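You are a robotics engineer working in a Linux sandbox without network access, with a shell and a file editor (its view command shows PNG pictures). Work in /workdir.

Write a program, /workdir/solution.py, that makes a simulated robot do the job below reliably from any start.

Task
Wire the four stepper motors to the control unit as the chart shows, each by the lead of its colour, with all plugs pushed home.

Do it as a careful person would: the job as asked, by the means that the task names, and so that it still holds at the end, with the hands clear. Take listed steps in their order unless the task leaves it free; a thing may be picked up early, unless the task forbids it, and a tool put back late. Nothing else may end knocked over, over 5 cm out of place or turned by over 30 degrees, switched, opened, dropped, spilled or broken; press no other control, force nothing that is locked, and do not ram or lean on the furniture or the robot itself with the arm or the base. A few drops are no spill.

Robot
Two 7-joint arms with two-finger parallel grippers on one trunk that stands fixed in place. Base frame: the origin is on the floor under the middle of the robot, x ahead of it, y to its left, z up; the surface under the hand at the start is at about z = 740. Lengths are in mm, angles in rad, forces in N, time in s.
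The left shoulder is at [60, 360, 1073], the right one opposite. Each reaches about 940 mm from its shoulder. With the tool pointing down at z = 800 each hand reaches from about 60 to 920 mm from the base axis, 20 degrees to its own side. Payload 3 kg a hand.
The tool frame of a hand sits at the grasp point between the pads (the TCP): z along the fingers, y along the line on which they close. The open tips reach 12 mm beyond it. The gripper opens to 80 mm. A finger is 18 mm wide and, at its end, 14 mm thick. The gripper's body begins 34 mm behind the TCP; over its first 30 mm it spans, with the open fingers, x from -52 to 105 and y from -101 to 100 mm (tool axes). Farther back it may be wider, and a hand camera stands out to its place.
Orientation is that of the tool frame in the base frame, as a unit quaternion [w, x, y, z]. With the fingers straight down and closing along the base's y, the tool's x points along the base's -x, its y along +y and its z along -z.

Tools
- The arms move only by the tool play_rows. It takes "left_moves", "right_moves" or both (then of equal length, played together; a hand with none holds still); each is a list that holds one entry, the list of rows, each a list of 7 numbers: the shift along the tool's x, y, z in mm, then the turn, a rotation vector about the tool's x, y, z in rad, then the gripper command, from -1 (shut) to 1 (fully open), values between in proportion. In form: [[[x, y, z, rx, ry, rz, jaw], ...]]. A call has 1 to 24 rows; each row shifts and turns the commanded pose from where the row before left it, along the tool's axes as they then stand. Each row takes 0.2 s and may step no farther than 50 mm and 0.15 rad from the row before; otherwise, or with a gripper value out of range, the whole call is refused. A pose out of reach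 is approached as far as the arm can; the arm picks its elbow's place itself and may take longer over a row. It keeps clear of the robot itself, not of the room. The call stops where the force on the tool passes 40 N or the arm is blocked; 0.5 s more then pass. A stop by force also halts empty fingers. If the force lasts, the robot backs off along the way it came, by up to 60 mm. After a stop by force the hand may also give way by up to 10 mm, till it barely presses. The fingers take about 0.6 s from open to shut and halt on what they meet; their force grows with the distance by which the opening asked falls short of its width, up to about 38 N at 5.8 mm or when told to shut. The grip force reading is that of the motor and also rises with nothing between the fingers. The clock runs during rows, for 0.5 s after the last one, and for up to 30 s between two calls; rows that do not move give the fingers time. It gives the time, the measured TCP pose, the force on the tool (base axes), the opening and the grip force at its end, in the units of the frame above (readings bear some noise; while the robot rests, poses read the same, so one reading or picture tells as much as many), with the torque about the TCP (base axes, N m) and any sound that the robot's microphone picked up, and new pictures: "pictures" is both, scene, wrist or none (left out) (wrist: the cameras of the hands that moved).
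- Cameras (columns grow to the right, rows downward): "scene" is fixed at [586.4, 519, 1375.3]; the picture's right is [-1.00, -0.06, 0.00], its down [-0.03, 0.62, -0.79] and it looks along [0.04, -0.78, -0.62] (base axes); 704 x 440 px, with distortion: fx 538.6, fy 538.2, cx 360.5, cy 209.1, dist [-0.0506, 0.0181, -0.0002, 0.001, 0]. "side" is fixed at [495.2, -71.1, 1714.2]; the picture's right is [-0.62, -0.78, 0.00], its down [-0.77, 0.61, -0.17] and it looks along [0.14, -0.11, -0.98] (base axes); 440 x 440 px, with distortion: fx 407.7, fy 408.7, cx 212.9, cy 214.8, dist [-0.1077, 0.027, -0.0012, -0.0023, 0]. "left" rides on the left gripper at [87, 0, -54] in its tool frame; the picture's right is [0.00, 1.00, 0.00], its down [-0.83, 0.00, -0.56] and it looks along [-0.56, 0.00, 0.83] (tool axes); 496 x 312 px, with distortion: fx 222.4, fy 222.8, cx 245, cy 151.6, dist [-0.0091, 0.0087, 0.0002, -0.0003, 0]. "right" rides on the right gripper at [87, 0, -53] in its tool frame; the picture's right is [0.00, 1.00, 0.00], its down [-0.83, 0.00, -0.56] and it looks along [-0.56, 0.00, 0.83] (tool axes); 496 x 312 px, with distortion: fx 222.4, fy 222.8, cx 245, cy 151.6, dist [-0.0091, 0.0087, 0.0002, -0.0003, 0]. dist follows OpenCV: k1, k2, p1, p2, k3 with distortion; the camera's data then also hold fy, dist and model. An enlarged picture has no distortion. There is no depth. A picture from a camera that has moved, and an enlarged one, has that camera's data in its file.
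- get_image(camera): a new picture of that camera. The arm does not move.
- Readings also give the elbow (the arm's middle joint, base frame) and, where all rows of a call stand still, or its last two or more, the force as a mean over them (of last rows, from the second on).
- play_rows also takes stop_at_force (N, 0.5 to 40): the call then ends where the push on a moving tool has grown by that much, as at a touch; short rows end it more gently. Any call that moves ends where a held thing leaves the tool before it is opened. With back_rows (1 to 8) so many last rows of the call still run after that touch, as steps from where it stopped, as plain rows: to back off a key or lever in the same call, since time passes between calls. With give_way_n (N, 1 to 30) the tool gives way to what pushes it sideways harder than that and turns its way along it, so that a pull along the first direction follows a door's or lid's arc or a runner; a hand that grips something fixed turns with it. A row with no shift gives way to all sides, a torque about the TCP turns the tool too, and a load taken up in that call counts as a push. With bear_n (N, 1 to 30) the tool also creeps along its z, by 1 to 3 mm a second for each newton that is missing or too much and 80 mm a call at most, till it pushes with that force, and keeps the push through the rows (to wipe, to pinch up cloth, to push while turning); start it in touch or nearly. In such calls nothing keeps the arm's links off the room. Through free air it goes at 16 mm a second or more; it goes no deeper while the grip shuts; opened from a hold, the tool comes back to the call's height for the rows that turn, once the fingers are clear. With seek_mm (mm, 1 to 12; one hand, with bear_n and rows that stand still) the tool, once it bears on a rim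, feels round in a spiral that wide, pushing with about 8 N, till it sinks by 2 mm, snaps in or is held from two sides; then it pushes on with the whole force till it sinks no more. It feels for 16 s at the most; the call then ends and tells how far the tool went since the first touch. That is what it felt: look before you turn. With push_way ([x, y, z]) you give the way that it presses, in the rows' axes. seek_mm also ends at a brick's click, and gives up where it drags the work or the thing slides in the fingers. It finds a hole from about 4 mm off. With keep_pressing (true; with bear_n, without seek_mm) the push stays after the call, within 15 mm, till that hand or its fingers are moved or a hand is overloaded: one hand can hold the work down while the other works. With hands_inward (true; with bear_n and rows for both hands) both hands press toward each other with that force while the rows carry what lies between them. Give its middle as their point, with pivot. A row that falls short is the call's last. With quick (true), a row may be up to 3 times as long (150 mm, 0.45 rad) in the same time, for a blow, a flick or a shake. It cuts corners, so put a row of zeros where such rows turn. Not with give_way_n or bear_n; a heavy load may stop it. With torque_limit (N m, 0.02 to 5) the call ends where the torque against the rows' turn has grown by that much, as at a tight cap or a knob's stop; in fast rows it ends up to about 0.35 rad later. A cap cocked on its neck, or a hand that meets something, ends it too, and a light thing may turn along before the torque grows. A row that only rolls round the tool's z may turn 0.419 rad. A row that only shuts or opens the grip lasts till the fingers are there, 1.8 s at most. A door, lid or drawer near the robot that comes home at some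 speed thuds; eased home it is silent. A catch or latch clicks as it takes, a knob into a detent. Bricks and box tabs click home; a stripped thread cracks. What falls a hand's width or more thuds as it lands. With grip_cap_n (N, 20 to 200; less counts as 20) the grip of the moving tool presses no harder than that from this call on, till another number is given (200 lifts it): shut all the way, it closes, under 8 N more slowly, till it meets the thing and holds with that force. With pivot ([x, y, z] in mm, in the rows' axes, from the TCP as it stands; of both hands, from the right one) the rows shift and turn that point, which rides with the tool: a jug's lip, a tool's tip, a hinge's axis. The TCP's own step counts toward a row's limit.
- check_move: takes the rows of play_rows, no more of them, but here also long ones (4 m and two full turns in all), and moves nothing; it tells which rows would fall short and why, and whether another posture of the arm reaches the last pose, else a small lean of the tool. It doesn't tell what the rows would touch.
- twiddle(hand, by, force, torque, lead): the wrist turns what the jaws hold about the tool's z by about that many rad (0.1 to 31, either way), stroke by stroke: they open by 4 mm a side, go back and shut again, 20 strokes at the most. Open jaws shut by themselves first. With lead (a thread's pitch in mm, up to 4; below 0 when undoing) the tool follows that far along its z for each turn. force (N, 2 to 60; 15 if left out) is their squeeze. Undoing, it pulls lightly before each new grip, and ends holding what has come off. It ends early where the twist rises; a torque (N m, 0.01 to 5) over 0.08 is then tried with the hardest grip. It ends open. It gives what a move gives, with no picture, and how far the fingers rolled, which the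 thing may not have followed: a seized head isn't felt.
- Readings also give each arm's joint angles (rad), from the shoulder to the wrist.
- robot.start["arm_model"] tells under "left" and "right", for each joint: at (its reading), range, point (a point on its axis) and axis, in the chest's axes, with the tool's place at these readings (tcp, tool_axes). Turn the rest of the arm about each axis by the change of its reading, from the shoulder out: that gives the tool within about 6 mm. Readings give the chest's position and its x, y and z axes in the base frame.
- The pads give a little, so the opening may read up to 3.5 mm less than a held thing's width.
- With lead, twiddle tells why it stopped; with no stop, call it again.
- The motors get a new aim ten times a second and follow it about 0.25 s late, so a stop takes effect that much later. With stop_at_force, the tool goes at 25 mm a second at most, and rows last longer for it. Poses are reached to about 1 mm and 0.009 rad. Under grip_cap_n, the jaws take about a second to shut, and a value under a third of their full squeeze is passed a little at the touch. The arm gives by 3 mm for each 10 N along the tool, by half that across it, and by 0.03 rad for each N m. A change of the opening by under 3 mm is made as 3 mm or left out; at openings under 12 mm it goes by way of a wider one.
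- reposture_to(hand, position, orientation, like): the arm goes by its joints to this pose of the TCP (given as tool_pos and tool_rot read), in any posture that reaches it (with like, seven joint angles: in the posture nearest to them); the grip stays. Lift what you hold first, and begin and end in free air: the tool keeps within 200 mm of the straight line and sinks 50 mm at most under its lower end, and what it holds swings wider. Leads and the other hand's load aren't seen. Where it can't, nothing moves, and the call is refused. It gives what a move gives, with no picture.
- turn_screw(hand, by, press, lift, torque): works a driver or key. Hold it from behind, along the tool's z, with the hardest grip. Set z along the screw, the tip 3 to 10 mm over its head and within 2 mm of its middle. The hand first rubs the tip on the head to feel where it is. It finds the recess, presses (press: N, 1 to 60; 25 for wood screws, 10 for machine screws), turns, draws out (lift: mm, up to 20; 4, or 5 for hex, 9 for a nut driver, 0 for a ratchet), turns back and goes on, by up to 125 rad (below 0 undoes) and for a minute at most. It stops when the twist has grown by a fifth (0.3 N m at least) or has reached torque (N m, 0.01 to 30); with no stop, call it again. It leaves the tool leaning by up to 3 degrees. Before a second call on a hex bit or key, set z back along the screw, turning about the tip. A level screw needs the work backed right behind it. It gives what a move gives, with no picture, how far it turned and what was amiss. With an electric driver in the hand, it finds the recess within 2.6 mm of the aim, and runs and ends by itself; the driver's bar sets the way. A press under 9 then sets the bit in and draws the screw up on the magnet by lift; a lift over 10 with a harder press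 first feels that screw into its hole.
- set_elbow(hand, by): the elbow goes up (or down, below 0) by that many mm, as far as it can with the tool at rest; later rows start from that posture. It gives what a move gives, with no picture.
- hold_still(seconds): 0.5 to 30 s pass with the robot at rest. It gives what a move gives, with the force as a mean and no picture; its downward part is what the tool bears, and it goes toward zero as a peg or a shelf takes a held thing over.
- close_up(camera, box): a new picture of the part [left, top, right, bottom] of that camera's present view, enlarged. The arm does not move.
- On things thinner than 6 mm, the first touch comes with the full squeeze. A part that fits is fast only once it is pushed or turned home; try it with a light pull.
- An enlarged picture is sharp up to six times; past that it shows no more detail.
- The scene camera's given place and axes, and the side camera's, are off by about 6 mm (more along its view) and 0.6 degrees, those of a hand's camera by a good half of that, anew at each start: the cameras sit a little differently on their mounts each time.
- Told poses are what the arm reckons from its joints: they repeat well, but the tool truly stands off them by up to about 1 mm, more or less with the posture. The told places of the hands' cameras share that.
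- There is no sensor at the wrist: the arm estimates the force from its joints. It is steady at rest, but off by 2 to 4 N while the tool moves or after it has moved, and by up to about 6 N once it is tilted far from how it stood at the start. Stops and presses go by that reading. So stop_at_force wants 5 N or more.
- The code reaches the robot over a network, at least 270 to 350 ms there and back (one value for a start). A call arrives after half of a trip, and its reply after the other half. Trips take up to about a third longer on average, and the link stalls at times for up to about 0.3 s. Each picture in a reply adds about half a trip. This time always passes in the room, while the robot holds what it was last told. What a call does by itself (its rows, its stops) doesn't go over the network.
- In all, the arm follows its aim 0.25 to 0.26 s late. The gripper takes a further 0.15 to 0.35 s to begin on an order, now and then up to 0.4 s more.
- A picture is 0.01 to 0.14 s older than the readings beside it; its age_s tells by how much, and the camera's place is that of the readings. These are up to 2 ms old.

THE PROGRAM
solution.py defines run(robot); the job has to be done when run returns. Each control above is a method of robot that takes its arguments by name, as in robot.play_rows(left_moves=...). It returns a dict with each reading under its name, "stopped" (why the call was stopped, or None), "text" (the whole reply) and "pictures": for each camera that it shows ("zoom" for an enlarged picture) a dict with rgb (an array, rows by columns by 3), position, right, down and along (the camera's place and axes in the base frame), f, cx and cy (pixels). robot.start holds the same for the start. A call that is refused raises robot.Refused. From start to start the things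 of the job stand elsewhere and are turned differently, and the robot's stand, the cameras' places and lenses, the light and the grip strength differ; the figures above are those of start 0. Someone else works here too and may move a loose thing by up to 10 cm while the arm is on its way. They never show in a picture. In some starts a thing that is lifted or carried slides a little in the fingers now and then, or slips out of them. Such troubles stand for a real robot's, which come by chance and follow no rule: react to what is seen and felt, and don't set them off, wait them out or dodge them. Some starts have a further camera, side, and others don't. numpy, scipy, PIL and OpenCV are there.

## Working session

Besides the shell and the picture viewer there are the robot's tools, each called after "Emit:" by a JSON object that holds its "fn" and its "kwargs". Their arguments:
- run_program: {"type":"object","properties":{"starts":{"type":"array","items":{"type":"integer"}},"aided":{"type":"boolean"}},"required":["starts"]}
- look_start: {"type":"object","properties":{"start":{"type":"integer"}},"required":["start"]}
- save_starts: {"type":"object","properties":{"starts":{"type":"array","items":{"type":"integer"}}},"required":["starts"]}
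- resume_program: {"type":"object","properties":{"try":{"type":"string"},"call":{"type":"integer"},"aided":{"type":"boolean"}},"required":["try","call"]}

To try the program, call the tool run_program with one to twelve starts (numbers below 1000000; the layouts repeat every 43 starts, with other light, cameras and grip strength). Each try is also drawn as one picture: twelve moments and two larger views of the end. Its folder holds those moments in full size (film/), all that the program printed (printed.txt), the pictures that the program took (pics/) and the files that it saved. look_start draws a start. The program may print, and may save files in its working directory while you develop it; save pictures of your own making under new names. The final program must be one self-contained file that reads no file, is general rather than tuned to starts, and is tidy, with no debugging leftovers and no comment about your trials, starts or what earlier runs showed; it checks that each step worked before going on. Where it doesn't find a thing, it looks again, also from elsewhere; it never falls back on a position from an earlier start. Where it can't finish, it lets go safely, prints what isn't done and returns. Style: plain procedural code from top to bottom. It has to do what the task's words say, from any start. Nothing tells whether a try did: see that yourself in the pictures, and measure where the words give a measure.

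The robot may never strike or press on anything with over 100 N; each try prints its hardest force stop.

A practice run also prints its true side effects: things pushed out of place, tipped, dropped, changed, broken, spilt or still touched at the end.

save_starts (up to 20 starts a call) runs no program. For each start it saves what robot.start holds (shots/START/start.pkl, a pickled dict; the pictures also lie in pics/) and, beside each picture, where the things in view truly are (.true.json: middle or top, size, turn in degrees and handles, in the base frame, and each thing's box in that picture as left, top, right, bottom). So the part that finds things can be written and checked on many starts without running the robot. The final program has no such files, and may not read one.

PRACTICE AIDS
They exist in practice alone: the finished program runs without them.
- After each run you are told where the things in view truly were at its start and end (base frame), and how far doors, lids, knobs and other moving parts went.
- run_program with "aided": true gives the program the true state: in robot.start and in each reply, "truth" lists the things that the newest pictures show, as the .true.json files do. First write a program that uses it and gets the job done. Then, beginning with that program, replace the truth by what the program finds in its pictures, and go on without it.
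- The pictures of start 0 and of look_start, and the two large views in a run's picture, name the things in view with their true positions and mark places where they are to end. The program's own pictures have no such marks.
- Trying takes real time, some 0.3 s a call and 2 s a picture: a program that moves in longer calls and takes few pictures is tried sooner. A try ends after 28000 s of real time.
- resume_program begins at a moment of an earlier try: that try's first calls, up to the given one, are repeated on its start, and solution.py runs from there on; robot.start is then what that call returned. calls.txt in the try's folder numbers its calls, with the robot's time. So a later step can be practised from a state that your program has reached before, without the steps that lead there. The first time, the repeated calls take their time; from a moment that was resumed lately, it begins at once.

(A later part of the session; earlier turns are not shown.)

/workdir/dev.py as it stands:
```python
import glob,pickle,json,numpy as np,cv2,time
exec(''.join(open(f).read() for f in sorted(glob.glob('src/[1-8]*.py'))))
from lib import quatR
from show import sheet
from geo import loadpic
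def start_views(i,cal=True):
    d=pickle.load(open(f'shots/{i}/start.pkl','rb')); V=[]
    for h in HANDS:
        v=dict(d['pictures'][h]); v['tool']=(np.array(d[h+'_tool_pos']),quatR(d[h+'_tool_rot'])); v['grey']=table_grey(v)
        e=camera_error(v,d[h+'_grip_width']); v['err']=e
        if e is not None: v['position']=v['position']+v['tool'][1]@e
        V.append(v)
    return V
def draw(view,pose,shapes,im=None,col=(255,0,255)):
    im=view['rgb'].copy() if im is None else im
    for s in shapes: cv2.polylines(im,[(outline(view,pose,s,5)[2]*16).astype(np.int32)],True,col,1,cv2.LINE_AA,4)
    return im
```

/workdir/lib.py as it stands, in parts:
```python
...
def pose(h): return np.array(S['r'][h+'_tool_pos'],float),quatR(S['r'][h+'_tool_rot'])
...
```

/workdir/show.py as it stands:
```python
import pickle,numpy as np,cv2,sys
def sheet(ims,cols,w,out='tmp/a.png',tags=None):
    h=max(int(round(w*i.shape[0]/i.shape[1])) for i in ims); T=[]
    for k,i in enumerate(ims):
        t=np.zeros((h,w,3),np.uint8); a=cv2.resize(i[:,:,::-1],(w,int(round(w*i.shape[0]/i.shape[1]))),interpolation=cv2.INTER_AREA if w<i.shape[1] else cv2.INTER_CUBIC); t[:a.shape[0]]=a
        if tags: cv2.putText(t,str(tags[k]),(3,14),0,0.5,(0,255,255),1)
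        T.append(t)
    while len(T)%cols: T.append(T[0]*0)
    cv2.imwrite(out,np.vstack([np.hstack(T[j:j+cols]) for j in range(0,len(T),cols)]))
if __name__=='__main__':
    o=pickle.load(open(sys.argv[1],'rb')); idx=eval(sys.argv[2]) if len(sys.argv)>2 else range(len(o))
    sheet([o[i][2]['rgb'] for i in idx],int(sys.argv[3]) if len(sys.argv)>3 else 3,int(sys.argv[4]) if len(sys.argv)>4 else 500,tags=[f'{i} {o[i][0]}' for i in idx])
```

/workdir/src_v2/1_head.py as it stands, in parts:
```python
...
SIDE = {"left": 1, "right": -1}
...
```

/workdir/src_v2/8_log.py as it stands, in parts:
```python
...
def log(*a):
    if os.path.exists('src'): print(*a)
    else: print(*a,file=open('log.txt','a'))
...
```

```bash
cd /workdir && cat > lg.py <<'E'
import sys,re
# compact log: lg.py RUN start [start...]  (-v: keep planner lines)
run=sys.argv[1]; V='-v' in sys.argv
for s in [a for a in sys.argv[2:] if a[0]!='-']:
    st,_,rng=s.partition(':'); print('####',st); n=0; out=[]
    lo,hi=map(int,rng.split('-')) if rng else (0,99)
    for l in open('runs/%s_start%s/log.txt'%(run,st)):
        l=l.rstrip()
        if l.startswith('=='): n=int(l.split()[1]); out.append([n,'']); continue
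        if not out: continue
        t=l.split()
        if not t: continue
        f=lambda x:[float(v) for v in re.findall(r'-?\d+\.?\d*',x)]
        if l.startswith('   '):
            if V: out[-1][1]+='\n     '+l.strip()
            continue
        if t[0]=='DO': out[-1][1]+=('\n   ' if V else '')+' '.join(t[1:]); continue
        if t[0] in('see','held','socket','elbow','elbow->','chest','stopped'):
            if t[0]=='elbow->' and abs(int(t[1]))>30: out[-1][1]+=' ELBOW '+t[1]
            if t[0]=='see' and abs(f(l)[-1])>25: out[-1][1]+=' SIDE'+l[l.index('('):]
            if t[0]=='held' and f(l)[-2]<.6: out[-1][1]+=' HELD?'+l[6:]
            continue
        if t[0]=='down' and abs(f(l)[2])<1.6: continue
        if t[0]=='shut' and 14.8<float(t[1])<15.4: continue
        if t[0]=='enter' and 'True' in l: continue
        if t[0]=='push' and t[1:4]==['4.0','True','True']: continue
        if t[0]=='seated': out[-1][1]+=' seated %.1f'%f(l)[0]; continue
        if t[0]=='seek': out[-1][1]+=' seek'; continue
        if t[0]=='STOP': l=l[:230] if V else re.sub(r'stopped in row \d+|the commanded pose.*','',l[:130])
        if t[0]=='down': l=l[:l.index(']')+1]
        out[-1][1]+=' | '+re.sub(r' +',' ',l.strip())
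    for n,l in out:
        if lo<=n<=hi and l: print(n,l)
E
python3 lg.py 012 4 6 7 9 11 12 13 14
```

```text
#### 4
0 plug yellow E right 10.0 ELBOW -38 | grasp 0.3 (-123 -20 13|124 -11 0) | enter [-13.9 -0.6 0.8] False -10.3 [-1.1 -0.1 -0.8] seek seated -0.3
1 plug red X left 10.5 | grasp 0.2 (-159 98 13|-59 -12 -0) seated 1.2
2 plug green M2 right 23.9 | grasp 9.9 (-65 -76 17|64 -18 -8) seated -0.0
3 plug blue M3 left 26.6 ELBOW 50 | grasp 11.5 (-83 73 18|-82 -24 9) seated -0.3
4 drag blue Z left 11.5 | pinch 2.1 | dragged 2.0 [-0.3 -1.2 1.1] None
5 plug blue Z left 0.5 | grasp 0.2 (-71 103 13|8 -12 -0) seated 0.5
6 plug yellow M4 right 45.0 | grasp 0.4 (-154 -13 13|78 -11 0) seated -0.5
7 drag red M1 left 56.5 | pinch 2.0 | dragged 2.0 [-0.5 -0.4 1.2] None
8 plug red M1 left 45.2 ELBOW 38 | grasp 0.3 (-125 85 13|-76 -12 -0) seated -0.9
#### 6
0 plug red X left 10.1 ELBOW 47 | grasp 0.4 (-154 112 12|-87 -12 -0) seated 1.1
1 plug blue M3 left 18.8 | grasp 4.2 (-105 38 14|-95 -12 4) seated 0.3
2 drag blue Z right 13.0 | pinch 2.3 | dragged 2.3 [ 0.6 -1.2 1.4] None
3 plug blue Z left 0.7 | grasp 1.0 (-68 61 12|22 -12 0) seated 1.3
4 plug yellow E right 23.3 | grasp 10.1 (-126 -118 12|130 -9 -0) | down [ 0.8 0.4 10.5] | shut 22.1 0.0
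5 plug green M2 right 23.5 | grasp 10.4 (-92 -39 17|91 -5 -12) seated -0.3
6 drag yellow E right 31.7 | pinch 2.3 | dragged 2.3 [-0.7 0.3 3. ] None
7 plug yellow E right 15.0 | grasp 4.2 (-118 -126 12|94 -11 0) ELBOW 41 seated 0.9
8 plug yellow M4 right 45.0 | grasp 0.1 (-172 -98 12|89 -11 0) ELBOW 37 seated 0.3
9 drag green Y right 43.3 | pinch 2.0 | dragged 2.0 [ 1.8 -1.1 0.9] None | STOP 526.9 (right hand): the force on the tool passed its limit at 69 N (the readings are from after the stop); | STOP 529.4 (right hand): the force on the tool passed its limit at 54 N (the readings are from after the stop);
10 plug red M1 left 46.4 | STOP 543.6 (right hand): the force on the tool passed its limit at 44 N (the readings are from after the stop); ELBOW 53 | STOP 552.7 (right hand): the force on the tool passed its limit at 46 N (the readings are from after the stop); | STOP 555.2 (right hand): the force on the tool passed its limit at 61 N (the readings are from after the stop);
11 plug red M1 left 46.4 | STOP 566.0 (right hand): the force on the tool passed its limit at 46 N (the readings are from after the stop); ELBOW 60 | grasp 0.5 (-201 109 12|-89 -12 -0) seated 0.2 | STOP 606.2 (right hand): the force on the tool passed its limit at 48 N (the readings are from after the stop); | STOP 608.7 (right hand): the force on the tool passed its limit at 44 N (the readings are from after the stop);
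12 plug green Y right 0.6 SIDE(-102 -169 3|38 40 104)
13 drag green Y right 12.0 ELBOW 60 | pinch 1.7 | dragged 1.7 [-0.4 -1.1 0.1] None
14 plug green Y right 0.6 ELBOW -41 | grasp 0.0 (-98 -223 22|135 9 -0) | down [ 0.4 -0. 2.7] | shut 0.0 30.1
15 plug green Y right 7.7 SIDE(-109 -182 8|53 -1 111)
16 drag green Y right 8.0 | pinch 2.6 | dragged 2.6 [ 0.2 -1.5 -0.6] None
17 plug green Y right 1.4 SIDE(-93 -205 6|36 -1 90)
18 drag green Y right 6.4 | pinch 2.6 | dragged 2.6 [-0.6 -0.5 -1.5] None
19 drag green Y right 7.4 | pinch 2.3 | dragged 2.0 [-1.3 -1. -0.9] None
#### 7
0 plug yellow E right 10.4 ELBOW -57 | grasp 0.5 (-114 32 13|100 -11 0) seated 1.2
1 plug red X left 10.1 ELBOW 61 | grasp 0.5 (-120 143 13|-106 -11 -0) | enter [-13.9 -0.5 -0.4] False -8.8 [-0.1 -2. -0.5] seek seated 0.6
2 plug green M2 right 21.0 | grasp 6.4 (-97 -84 17|89 -12 -8) ELBOW 36 seated 0.5
3 plug green Y right 1.5 ELBOW 36 | grasp 2.1 (-32 -55 14|-1 -18 0) seated 1.1
4 drag blue M3 left 41.3 | pinch 2.3 | dragged 2.2 [-1.4 -1.9 0.4] None
5 plug blue Z left 16.2 | grasp 5.2 (-58 97 14|-30 -17 0) | enter [-13.7 0.7 0.1] False -9.0 [-1.3 -0.9 3.3] seek | the left tool went since the first touch: [3.4, -0.5, 1.7] | push 4.0 True False [-1.4 -0.3 0.4] [-26.5 -0.1 5.9] | push 7.0 True False [-1.3 -0.3 0.2] [-38. 1.6 9.2] | STOP 351.0 (left hand): the force on the tool passed its limit at 43 N (the readings are from after the stop); | push 10.0 False True [-0.5 -0. 0. ] [-1.8 -2.1 1.6] seated -1.1
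6 plug blue M3 right 1.3 | grasp 1.2 (-109 68 13|-44 -12 0) | enter [-13.2 0.2 -0.4] False -10.1 [-0.9 0.3 0.5] seek | stops so far: 1, the hardest at 43 N seated -0.0
7 drag yellow M4 left 54.3 | pinch 2.6 | dragged 2.6 [-2.6 -0.9 1.1] None
8 plug red M1 left 45.2 | grasp 0.4 (-182 31 13|-84 -12 -0) ELBOW -32 | enter [-13.3 0.1 -0.2] False -9.5 [-0.7 -0.8 0.5] seek | stops so far: 1, the hardest at 43 N seated -0.1
9 plug yellow M4 right 45.1 ELBOW -46 | grasp 0.6 (-193 -34 13|94 -12 0) seated 0.2
#### 9
0 plug red X left 10.0 ELBOW 36 | grasp 0.5 (-151 90 12|-116 -12 -0) ELBOW -36 | enter [-13.7 0.3 0.2] False -7.6 [1.1 1. 2.6] | push 4.0 True False [-2.5 0. 0. ] [-19.5 4.2 5.4] | push 7.0 True True [ 0.6 -0.2 -0.2] [-20.5 3.7 5.8] seated -1.0
1 plug yellow E right 10.3 ELBOW -59 | grasp 0.2 (-109 8 12|94 -11 0) seated 0.7
2 plug green M2 right 16.4 | grasp 1.0 (-99 -112 12|104 -11 0) seated 0.4
3 plug green Y right 3.1 | grasp 4.5 (-33 -74 13|-6 -24 0) seated 0.5
4 plug yellow M4 right 45.1 ELBOW -47 | grasp 0.2 (-150 -1 12|78 -11 0) seated 0.0
5 plug red M1 left 45.3 ELBOW 32 | grasp 0.4 (-195 106 12|-96 -12 -0) seated -0.2
6 drag blue M3 left 53.6 | down [1.5 0.1 4.6] | pinch 0.0
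7 drag blue M3 left 54.8 | pinch 2.7 | dragged 2.7 [0.2 0.2 0. ] None
8 plug blue Z left 17.9 | grasp 2.5 (-69 210 13|-61 -17 -0) | enter [-14. -0.2 -0.6] False -9.2 [0.9 1.1 0.2] seek seated 0.3
9 drag blue M3 right 13.8 | pinch 2.2 | dragged 2.2 [-0.7 -1.6 0.5] None
10 plug blue M3 left 3.8 | grasp 3.8 (-157 162 12|-80 -11 -0) seated -0.9
#### 11
0 plug red X left 10.4 ELBOW 35 | grasp 0.3 (-125 135 14|-93 -11 -0) | enter [-13.1 0.8 0.1] False -10.0 [ 1.1 -2.8 0.7] seek seated -0.3
1 plug yellow E right 11.3 ELBOW -47 | grasp 0.2 (-127 -31 14|73 -11 0) seated 1.6
2 plug green M2 right 24.5 | grasp 7.9 (-84 -29 18|93 -1 -12) | enter [-13.6 0.5 0.2] False -9.1 [-1.8 0. 0.6] seek | push 4.0 True False [-2.4 0.8 0.2] [-25. -5.3 8.2] | push 7.0 True False [-2.3 0.8 0. ] [-34.8 -7. 11.7] | STOP 186.2 (right hand): the force on the tool passed its limit at 41 N (the readings are from after the stop); | push 10.0 False True [ 0.4 0.7 -0.6] [-8.4 -0.3 3.9] seated -0.4
3 plug green Y right 5.8
4 drag green Y right 12.5 | pinch 2.7 | dragged 2.7 [-0.9 1. 0.2] None
5 plug green Y right 0.3 | grasp 0.5 (-86 -104 14|-25 -11 -0) seated 1.9
6 drag blue Z left 53.2 | pinch 2.4 | dragged 2.4 [ 0.2 -1.6 0.6] None
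7 plug blue M3 right 17.8 | grasp 1.8 (-101 96 14|-43 -12 -0) seated 0.1
8 plug blue Z left 1.6 | grasp 1.6 (-44 103 14|7 -17 -0) seated -2.2
9 drag red M1 right 54.5 ELBOW -65 | pinch 2.7 | dragged 2.7 [-0.1 0.6 0.1] None
10 plug red M1 left 47.7 ELBOW 41 | grasp 4.1 (-124 93 15|-76 -17 -0) seated -1.3
11 drag yellow M4 right 58.3 | pinch 2.4 | dragged 2.4 [0.3 0.6 0.9] None
12 plug yellow M4 right 52.8 | grasp 6.2 (-166 -44 14|71 -11 0) | down [0.2 0.1 3.2] | enter [-13.4 -0.1 0.1] False -9.7 [-0.4 -0.6 2.1] seek | stops so far: 1, the hardest at 41 N seated 0.1
#### 12
0 plug red X left 10.2 ELBOW 67 | grasp 0.4 (-131 152 13|-92 -11 -0) seated 1.3
1 plug yellow E right 10.6 ELBOW -39 | grasp 0.0 (-153 -74 13|68 -11 0) | STOP 109.7 (right hand): the force on the tool passed its limit at 42 N (the readings are from after the stop); | push 4.0 False False [-8.2 1.3 -1.2] [-3.5 -0.5 -0.4] seated 2.3
2 plug green M2 right 19.2 | grasp 2.9 (-88 -49 13|51 -12 0) | STOP 173.8 (right hand): the force on the tool passed its limit at 44 N (the readings are from after the stop); | push 4.0 False False [-9.5 1.9 -1.2] [-4. -1.8 0.6] | STOP 185.5 (right hand): the force on the tool passed its limit at 47 N (the readings are from after the stop); | push 4.0 False False [-9.2 1.5 -1.9] [-3.5 -1.5 2.2] seated 0.5
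3 plug green Y right 2.6 | grasp 4.9 (-28 -55 15|10 -18 -4) seated 0.3
4 plug blue M3 left 26.6 ELBOW 31 | grasp 11.7 (-79 81 18|-130 -5 12) | push 4.0 True False [-8.5 0.9 -0.4] [ 0.6 -2.5 -0.2] | push 7.0 True False [-8.2 1.4 0.6] [ 0.2 -3.9 0.7] | push 10.0 True False [-8.2 1.4 0.7] [-0.2 -4.2 0.9] | push 4.0 True False [-10.1 3. 0.2] [ 1.8 -3.7 -0.9] | push 7.0 True False [-8.9 4.3 0.4] [ 2.8 -2.7 -1.8] | push 10.0 True False [-8.9 4.3 0.5] [ 2.6 -2.8 -2. ] | push 4.0 True False [-9.7 1.4 0.6] [ 3. -2.5 -1.3] | push 7.0 True False [-8.9 1.9 0.8] [ 1.9 -2.7 -1. ] | push 10.0 True False [-8.6 3.4 0.8] [ 0.4 -1.2 -0.8]
5 plug blue M3 right 26.9 | grasp 11.2 (-100 -29 16|-7 0 0) | enter [-14.1 -0.5 0.2] False -8.3 [-0.3 -0.4 -0.4] seated 0.3
6 drag blue Z left 12.7 ELBOW 62 | pinch 2.5 | dragged 2.5 [ 2.1 -1.8 -0.9] None
7 plug blue Z left 1.5 | grasp 2.5 (-81 108 15|43 -11 -4) seated 1.0
8 plug red M1 left 45.5 ELBOW 56 | grasp 0.6 (-185 129 13|-92 -11 -0) seated -0.3
9 drag yellow M4 right 54.2 | pinch 2.5 | dragged 2.5 [ 0.1 -0.5 0.5] None
10 plug yellow M4 right 51.9 ELBOW -42 | grasp 6.0 (-136 -82 13|84 -11 0) | STOP 629.4 (right hand): the held thing left the tool; HELD? [-14.3   0.2  10.3] [-0.2 10.2 -0.2] 0.01 0.06
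11 drag yellow M4 left 53.4 | pinch 2.5 | dragged 2.5 [ 1.9 -2.5 -0.2] None
12 plug yellow M4 right 46.7 | grasp 1.9 (-107 -80 13|41 -12 0) seated 0.7
#### 13
0 plug red X left 10.1 ELBOW 42 | grasp 0.2 (-120 42 13|-84 -12 -0) seated 0.5
1 plug yellow E right 10.3 | grasp 0.4 (-143 -99 13|113 -11 0) seated 1.1
2 plug blue M3 left 22.0 | grasp 8.3 (-77 54 16|-60 -24 4) ELBOW -41 seated -0.3
3 plug blue Z left 3.8 | grasp 5.8 (-28 50 15|-9 -24 4) seated -0.2
4 drag green Y right 43.3 | cable not seen
5 drag green Y right 43.1 ELBOW -51 | cable not seen
6 drag green Y right 42.7 | cable not seen
7 drag green M2 right 44.6 | pinch 2.4 | dragged 2.4 [ 1. 0.1 -0.7] None
8 drag green Y right 37.4 | pinch 3.0 | STOP 370.6 (right hand): the force on the tool passed its limit at 44 N (the readings are from after the stop); | dragged 2.7 [ 4.5 4.3 -0.4] stopped in row 8 (right hand): the force on the tool passed its limit at 44 N (the readings are from after the stop); the commanded pose is now the measured one
9 drag green Y right 36.0 | pinch 2.7 | dragged 1.9 [ 0.8 -0.9 -0.6] None
10 plug green Y right 15.0 | grasp 2.9 (-60 -222 13|-11 -17 -0) seated 1.0
11 drag green M2 right 19.4 | pinch 2.4 | dragged 2.4 [ 5. -0.9 0.4] None
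12 plug green M2 right 0.3 | grasp 0.3 (-114 -56 13|81 -11 0) | enter [-13.3 -0.2 -0.2] False -9.4 [-1.2 -0.5 0.2] seek | stops so far: 1, the hardest at 44 N seated 0.3
13 plug yellow M4 right 45.1 ELBOW -42 | grasp 0.3 (-230 68 13|108 -12 0) ELBOW 34 seated 0.1
14 plug red M1 left 55.3 | grasp 11.0 (-159 41 13|-74 -12 -0) | down [ 0.9 -0.1 3.3] seated -0.4
#### 14
0 plug yellow E right 10.1 | grasp 0.4 (-138 -62 14|116 -11 -0) ELBOW 40 seated 1.2
1 plug red X left 18.2 ELBOW 33 | grasp 8.4 (-72 180 19|-81 -11 12) | down [0.3 0.2 2.4] | push 4.0 True False [-0.8 -0.8 -0.4] [-12.4 -0.9 2.3] | push 7.0 True True [ 1.4 -0.3 -0.3] [-18.9 1.4 4.1] seated 1.4
2 plug blue M3 left 18.1 | grasp 2.0 (-112 70 16|-94 -5 -0) | STOP 177.9 (left hand): the force on the tool passed its limit at 40 N (the readings are from after the stop); | push 4.0 False True [-1.3 -1.8 0.1] [-0.7 0.6 0.3] seated -1.4
3 plug green M2 right 26.0 | grasp 11.9 (-73 -108 18|61 -18 -8) seated 0.7
4 plug green Y right 3.1 | grasp 4.8 (-30 -74 15|6 -25 0) seated 1.1
5 plug blue Z left 17.3 ELBOW 43 | grasp 10.8 (-63 55 18|-117 2 12) | STOP 342.9 (left hand): the force on the tool passed its limit at 41 N (the readings are from after the stop); | push 4.0 False False [-5.6 -0.8 -1.4] [-5.3 -1.3 0.8] seated 1.4
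6 plug blue Z left 3.0 ELBOW -50 SIDE(-61 231 8|52 -0 85)
7 drag blue Z left 8.5 | down [ 1.1 -0.3 8.1] | pinch 2.7 | dragged 2.7 [ 5.5 -3.2 5.2] None
8 plug blue Z left 3.0 SIDE(-92 234 13|49 -9 103)
9 plug blue Z left 9.6 SIDE(-92 234 13|49 -9 103)
10 drag blue Z left 12.3 ELBOW 42 | pinch 2.5 | dragged 2.5 [ 2.6 -2.3 1.7] None
11 plug blue Z left 6.1 SIDE(-105 236 13|62 -11 90)
12 plug blue Z left 15.0 SIDE(-105 236 12|62 -11 90)
13 drag blue Z left 14.8 ELBOW 51 | cable not seen
14 drag blue Z left 14.9 ELBOW 46 | cable not seen
15 drag blue Z left 14.7 | cable not seen ELBOW -41
16 drag blue Z left 15.0 | cable not seen ELBOW -46
17 drag blue Z left 15.2 ELBOW 48 | cable not seen
18 drag blue Z left 15.9 | pinch 2.7 | dragged 2.7 [ 0.5 -2.5 0.8] None
19 plug blue Z left 9.3 ELBOW 51 | grasp 7.4 (-185 159 17|153 -30 -0) seated 1.5
```

```bash
cd /workdir && python3 t4.py 012 6:0 6:4 6:6 6:7 6:9 6:10 6:12 6:15 && cp tmp/a.png tmp/b.png && python3 t4.py 012 14:0 14:2 14:3 14:5 14:6 14:8 14:13 14:19
```

```text
(no output)
```

View /workdir/tmp/b.png

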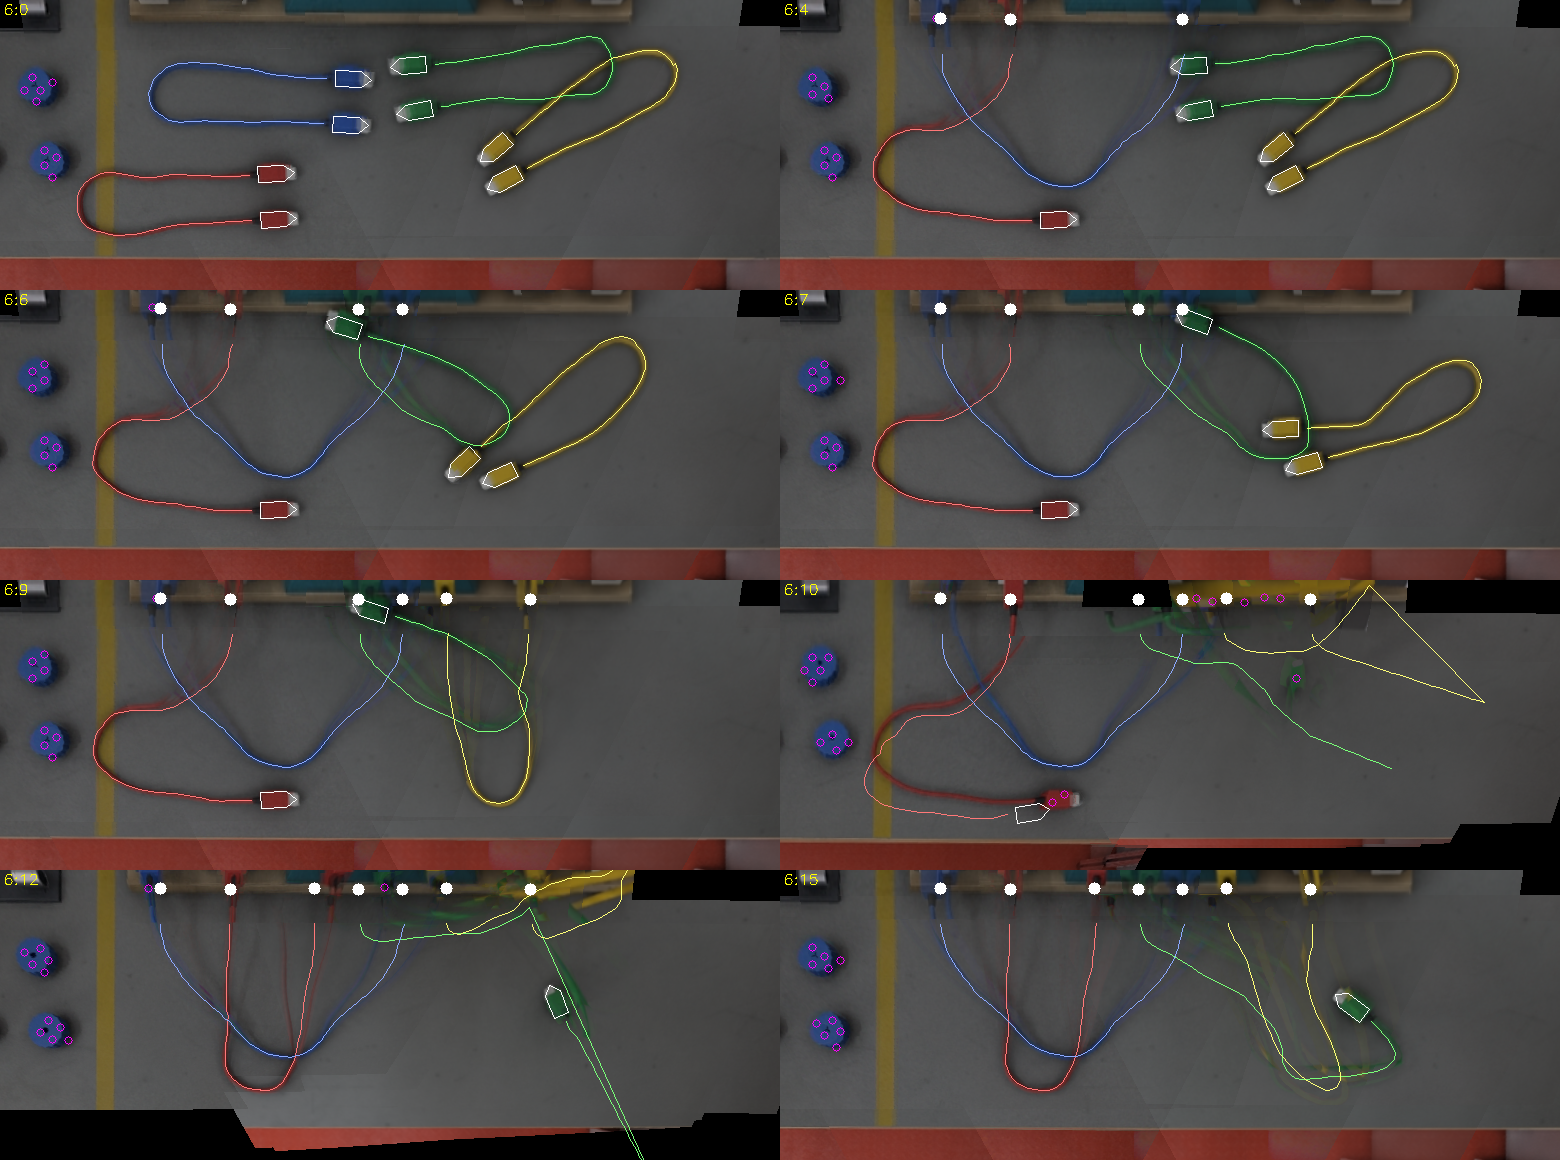

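View /workdir/tmp/a.png

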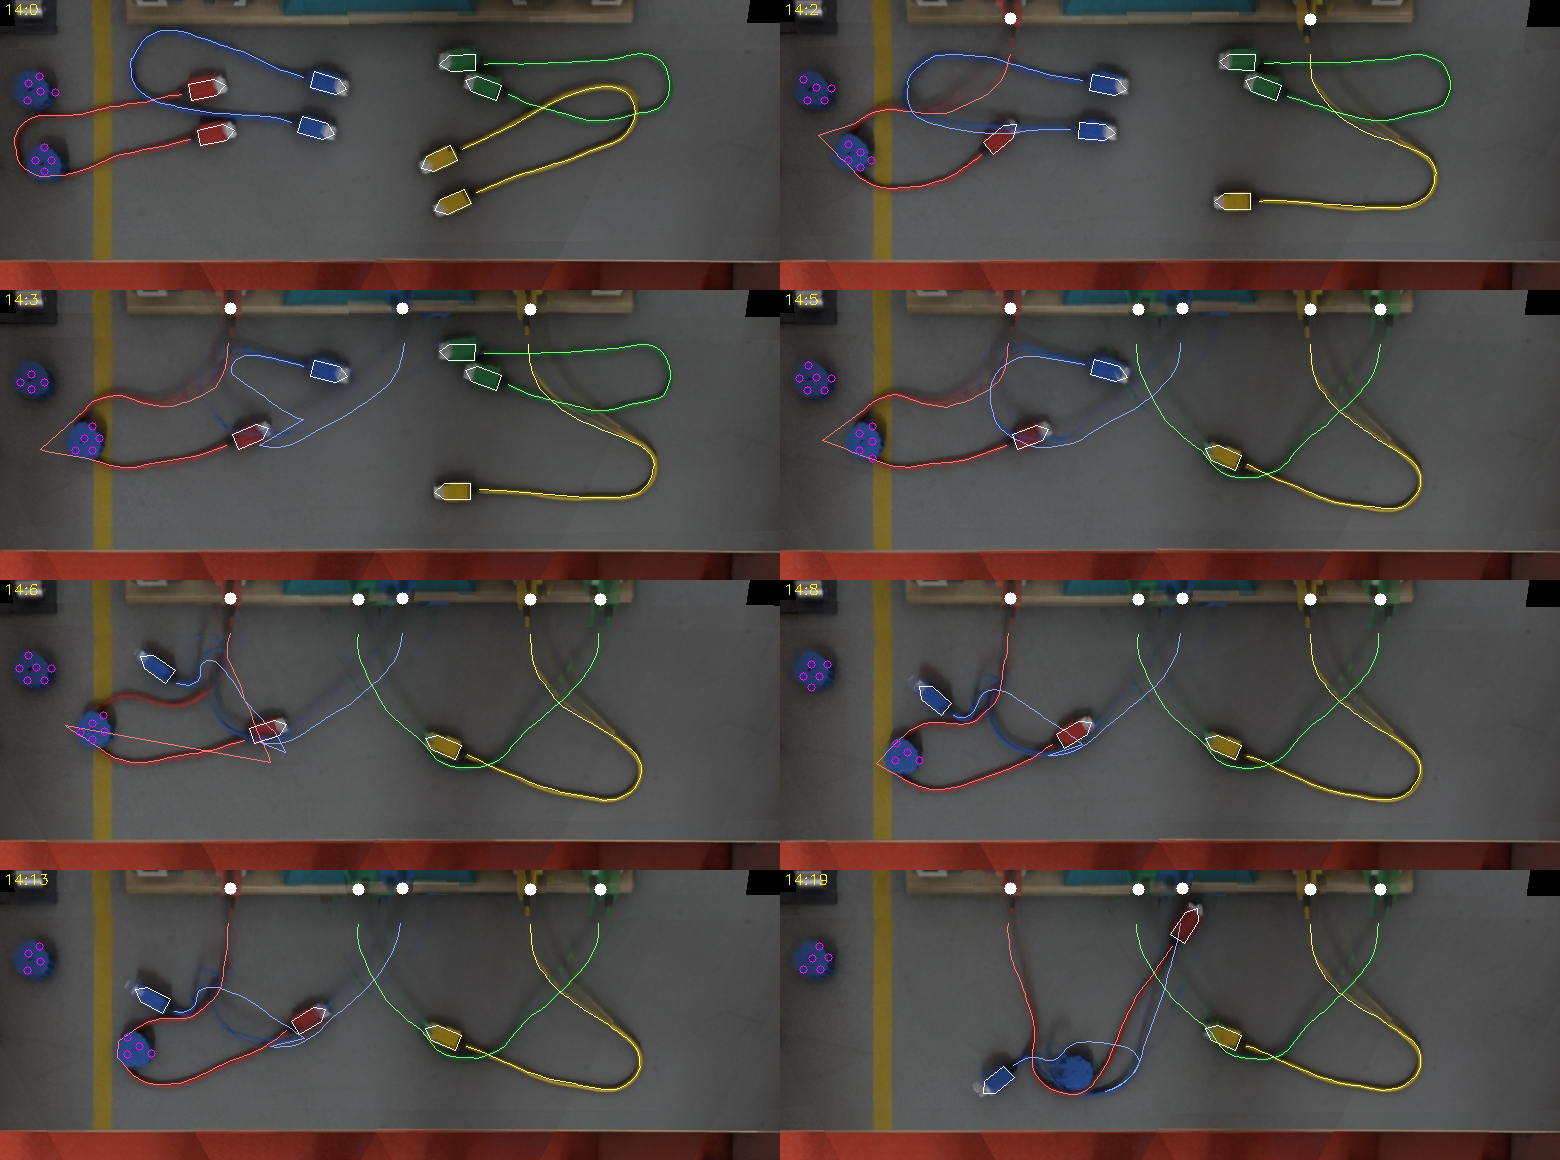

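```bash
cd /workdir && python3 t4.py 012 4:0 4:3 9:0 9:2 9:6 9:8 12:0 12:8 && cp tmp/a.png tmp/b.png; cat tall.py; cat dev.py
```

```text
from dev import *
rigs={}
ims=[]
for i in range(32):
    V=start_views(i); rig=find_rig(V); rigs[i]=rig
    th={}
    for f in glob.glob(f'shots/{i}/pics/*.true.json'):
        for t in json.load(open(f))['things']: th[(t['name'],tuple(t['centre']))]=t
    im=np.full((290,800,3),90,np.uint8)
    if rig is None: rig=(np.array([784,-30,740.]),np.eye(3)); print(i,'norig')
    px=lambda p:(int(400-p[1]),int(20-p[0]))
    for t in th.values():
        c=t['name'].split()[0]; col=dict(red=(255,0,0),green=(0,255,0),blue=(60,100,255),yellow=(255,255,0)).get(c,(200,200,200))
        if t['name'].endswith('lead'):
            cv2.polylines(im,[np.array([px(q) for q in to_local(rig,t['corners'])])],True,col,1)
        elif t['name'].endswith('plug'):
            p=(np.array(t['centre']),turn('z',t['yaw']))
            cv2.fillPoly(im,[np.array([px(q) for q in to_local(rig,to_base(p,[[8,22,0],[-8,22,0],[-8,-22,0],[8,-22,0]]))])],col)
            if t['centre'][2]>748 or t['tilt']<85: cv2.putText(im,'%d'%(t['centre'][2]-740),px(to_local(rig,t['centre'])),0,.6,(255,255,255),2)
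        elif 'nut' in t['name']: cv2.circle(im,px(to_local(rig,t['centre'])),17,col,-1)
    cv2.line(im,px([0,250]),px([0,-250]),(0,0,0),2); cv2.line(im,px([-238,400]),px([-238,-400]),(0,0,0),1)
    for y in (220,150,66,22,-22,-66,-150,-220): cv2.circle(im,px([5,y]),5,(255,255,255),-1)
    cv2.putText(im,'%d y=%d'%(i,rig[0][1]),(5,280),0,1,(255,255,255),2); cv2.rectangle(im,(0,0),(799,289),(0,0,0),2)
    ims.append(im)
pickle.dump(rigs,open('tmp/rigs.pkl','wb'))
sheet(ims,4,480)
import glob,pickle,json,numpy as np,cv2,time
exec(''.join(open(f).read() for f in sorted(glob.glob('src/[1-8]*.py'))))
from lib import quatR
from show import sheet
from geo import loadpic
def start_views(i,cal=True):
    d=pickle.load(open(f'shots/{i}/start.pkl','rb')); V=[]
    for h in HANDS:
        v=dict(d['pictures'][h]); v['tool']=(np.array(d[h+'_tool_pos']),quatR(d[h+'_tool_rot'])); v['grey']=table_grey(v)
        e=camera_error(v,d[h+'_grip_width']); v['err']=e
        if e is not None: v['position']=v['position']+v['tool'][1]@e
        V.append(v)
    return V
def draw(view,pose,shapes,im=None,col=(255,0,255)):
    im=view['rgb'].copy() if im is None else im
    for s in shapes: cv2.polylines(im,[(outline(view,pose,s,5)[2]*16).astype(np.int32)],True,col,1,cv2.LINE_AA,4)
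    return im
```

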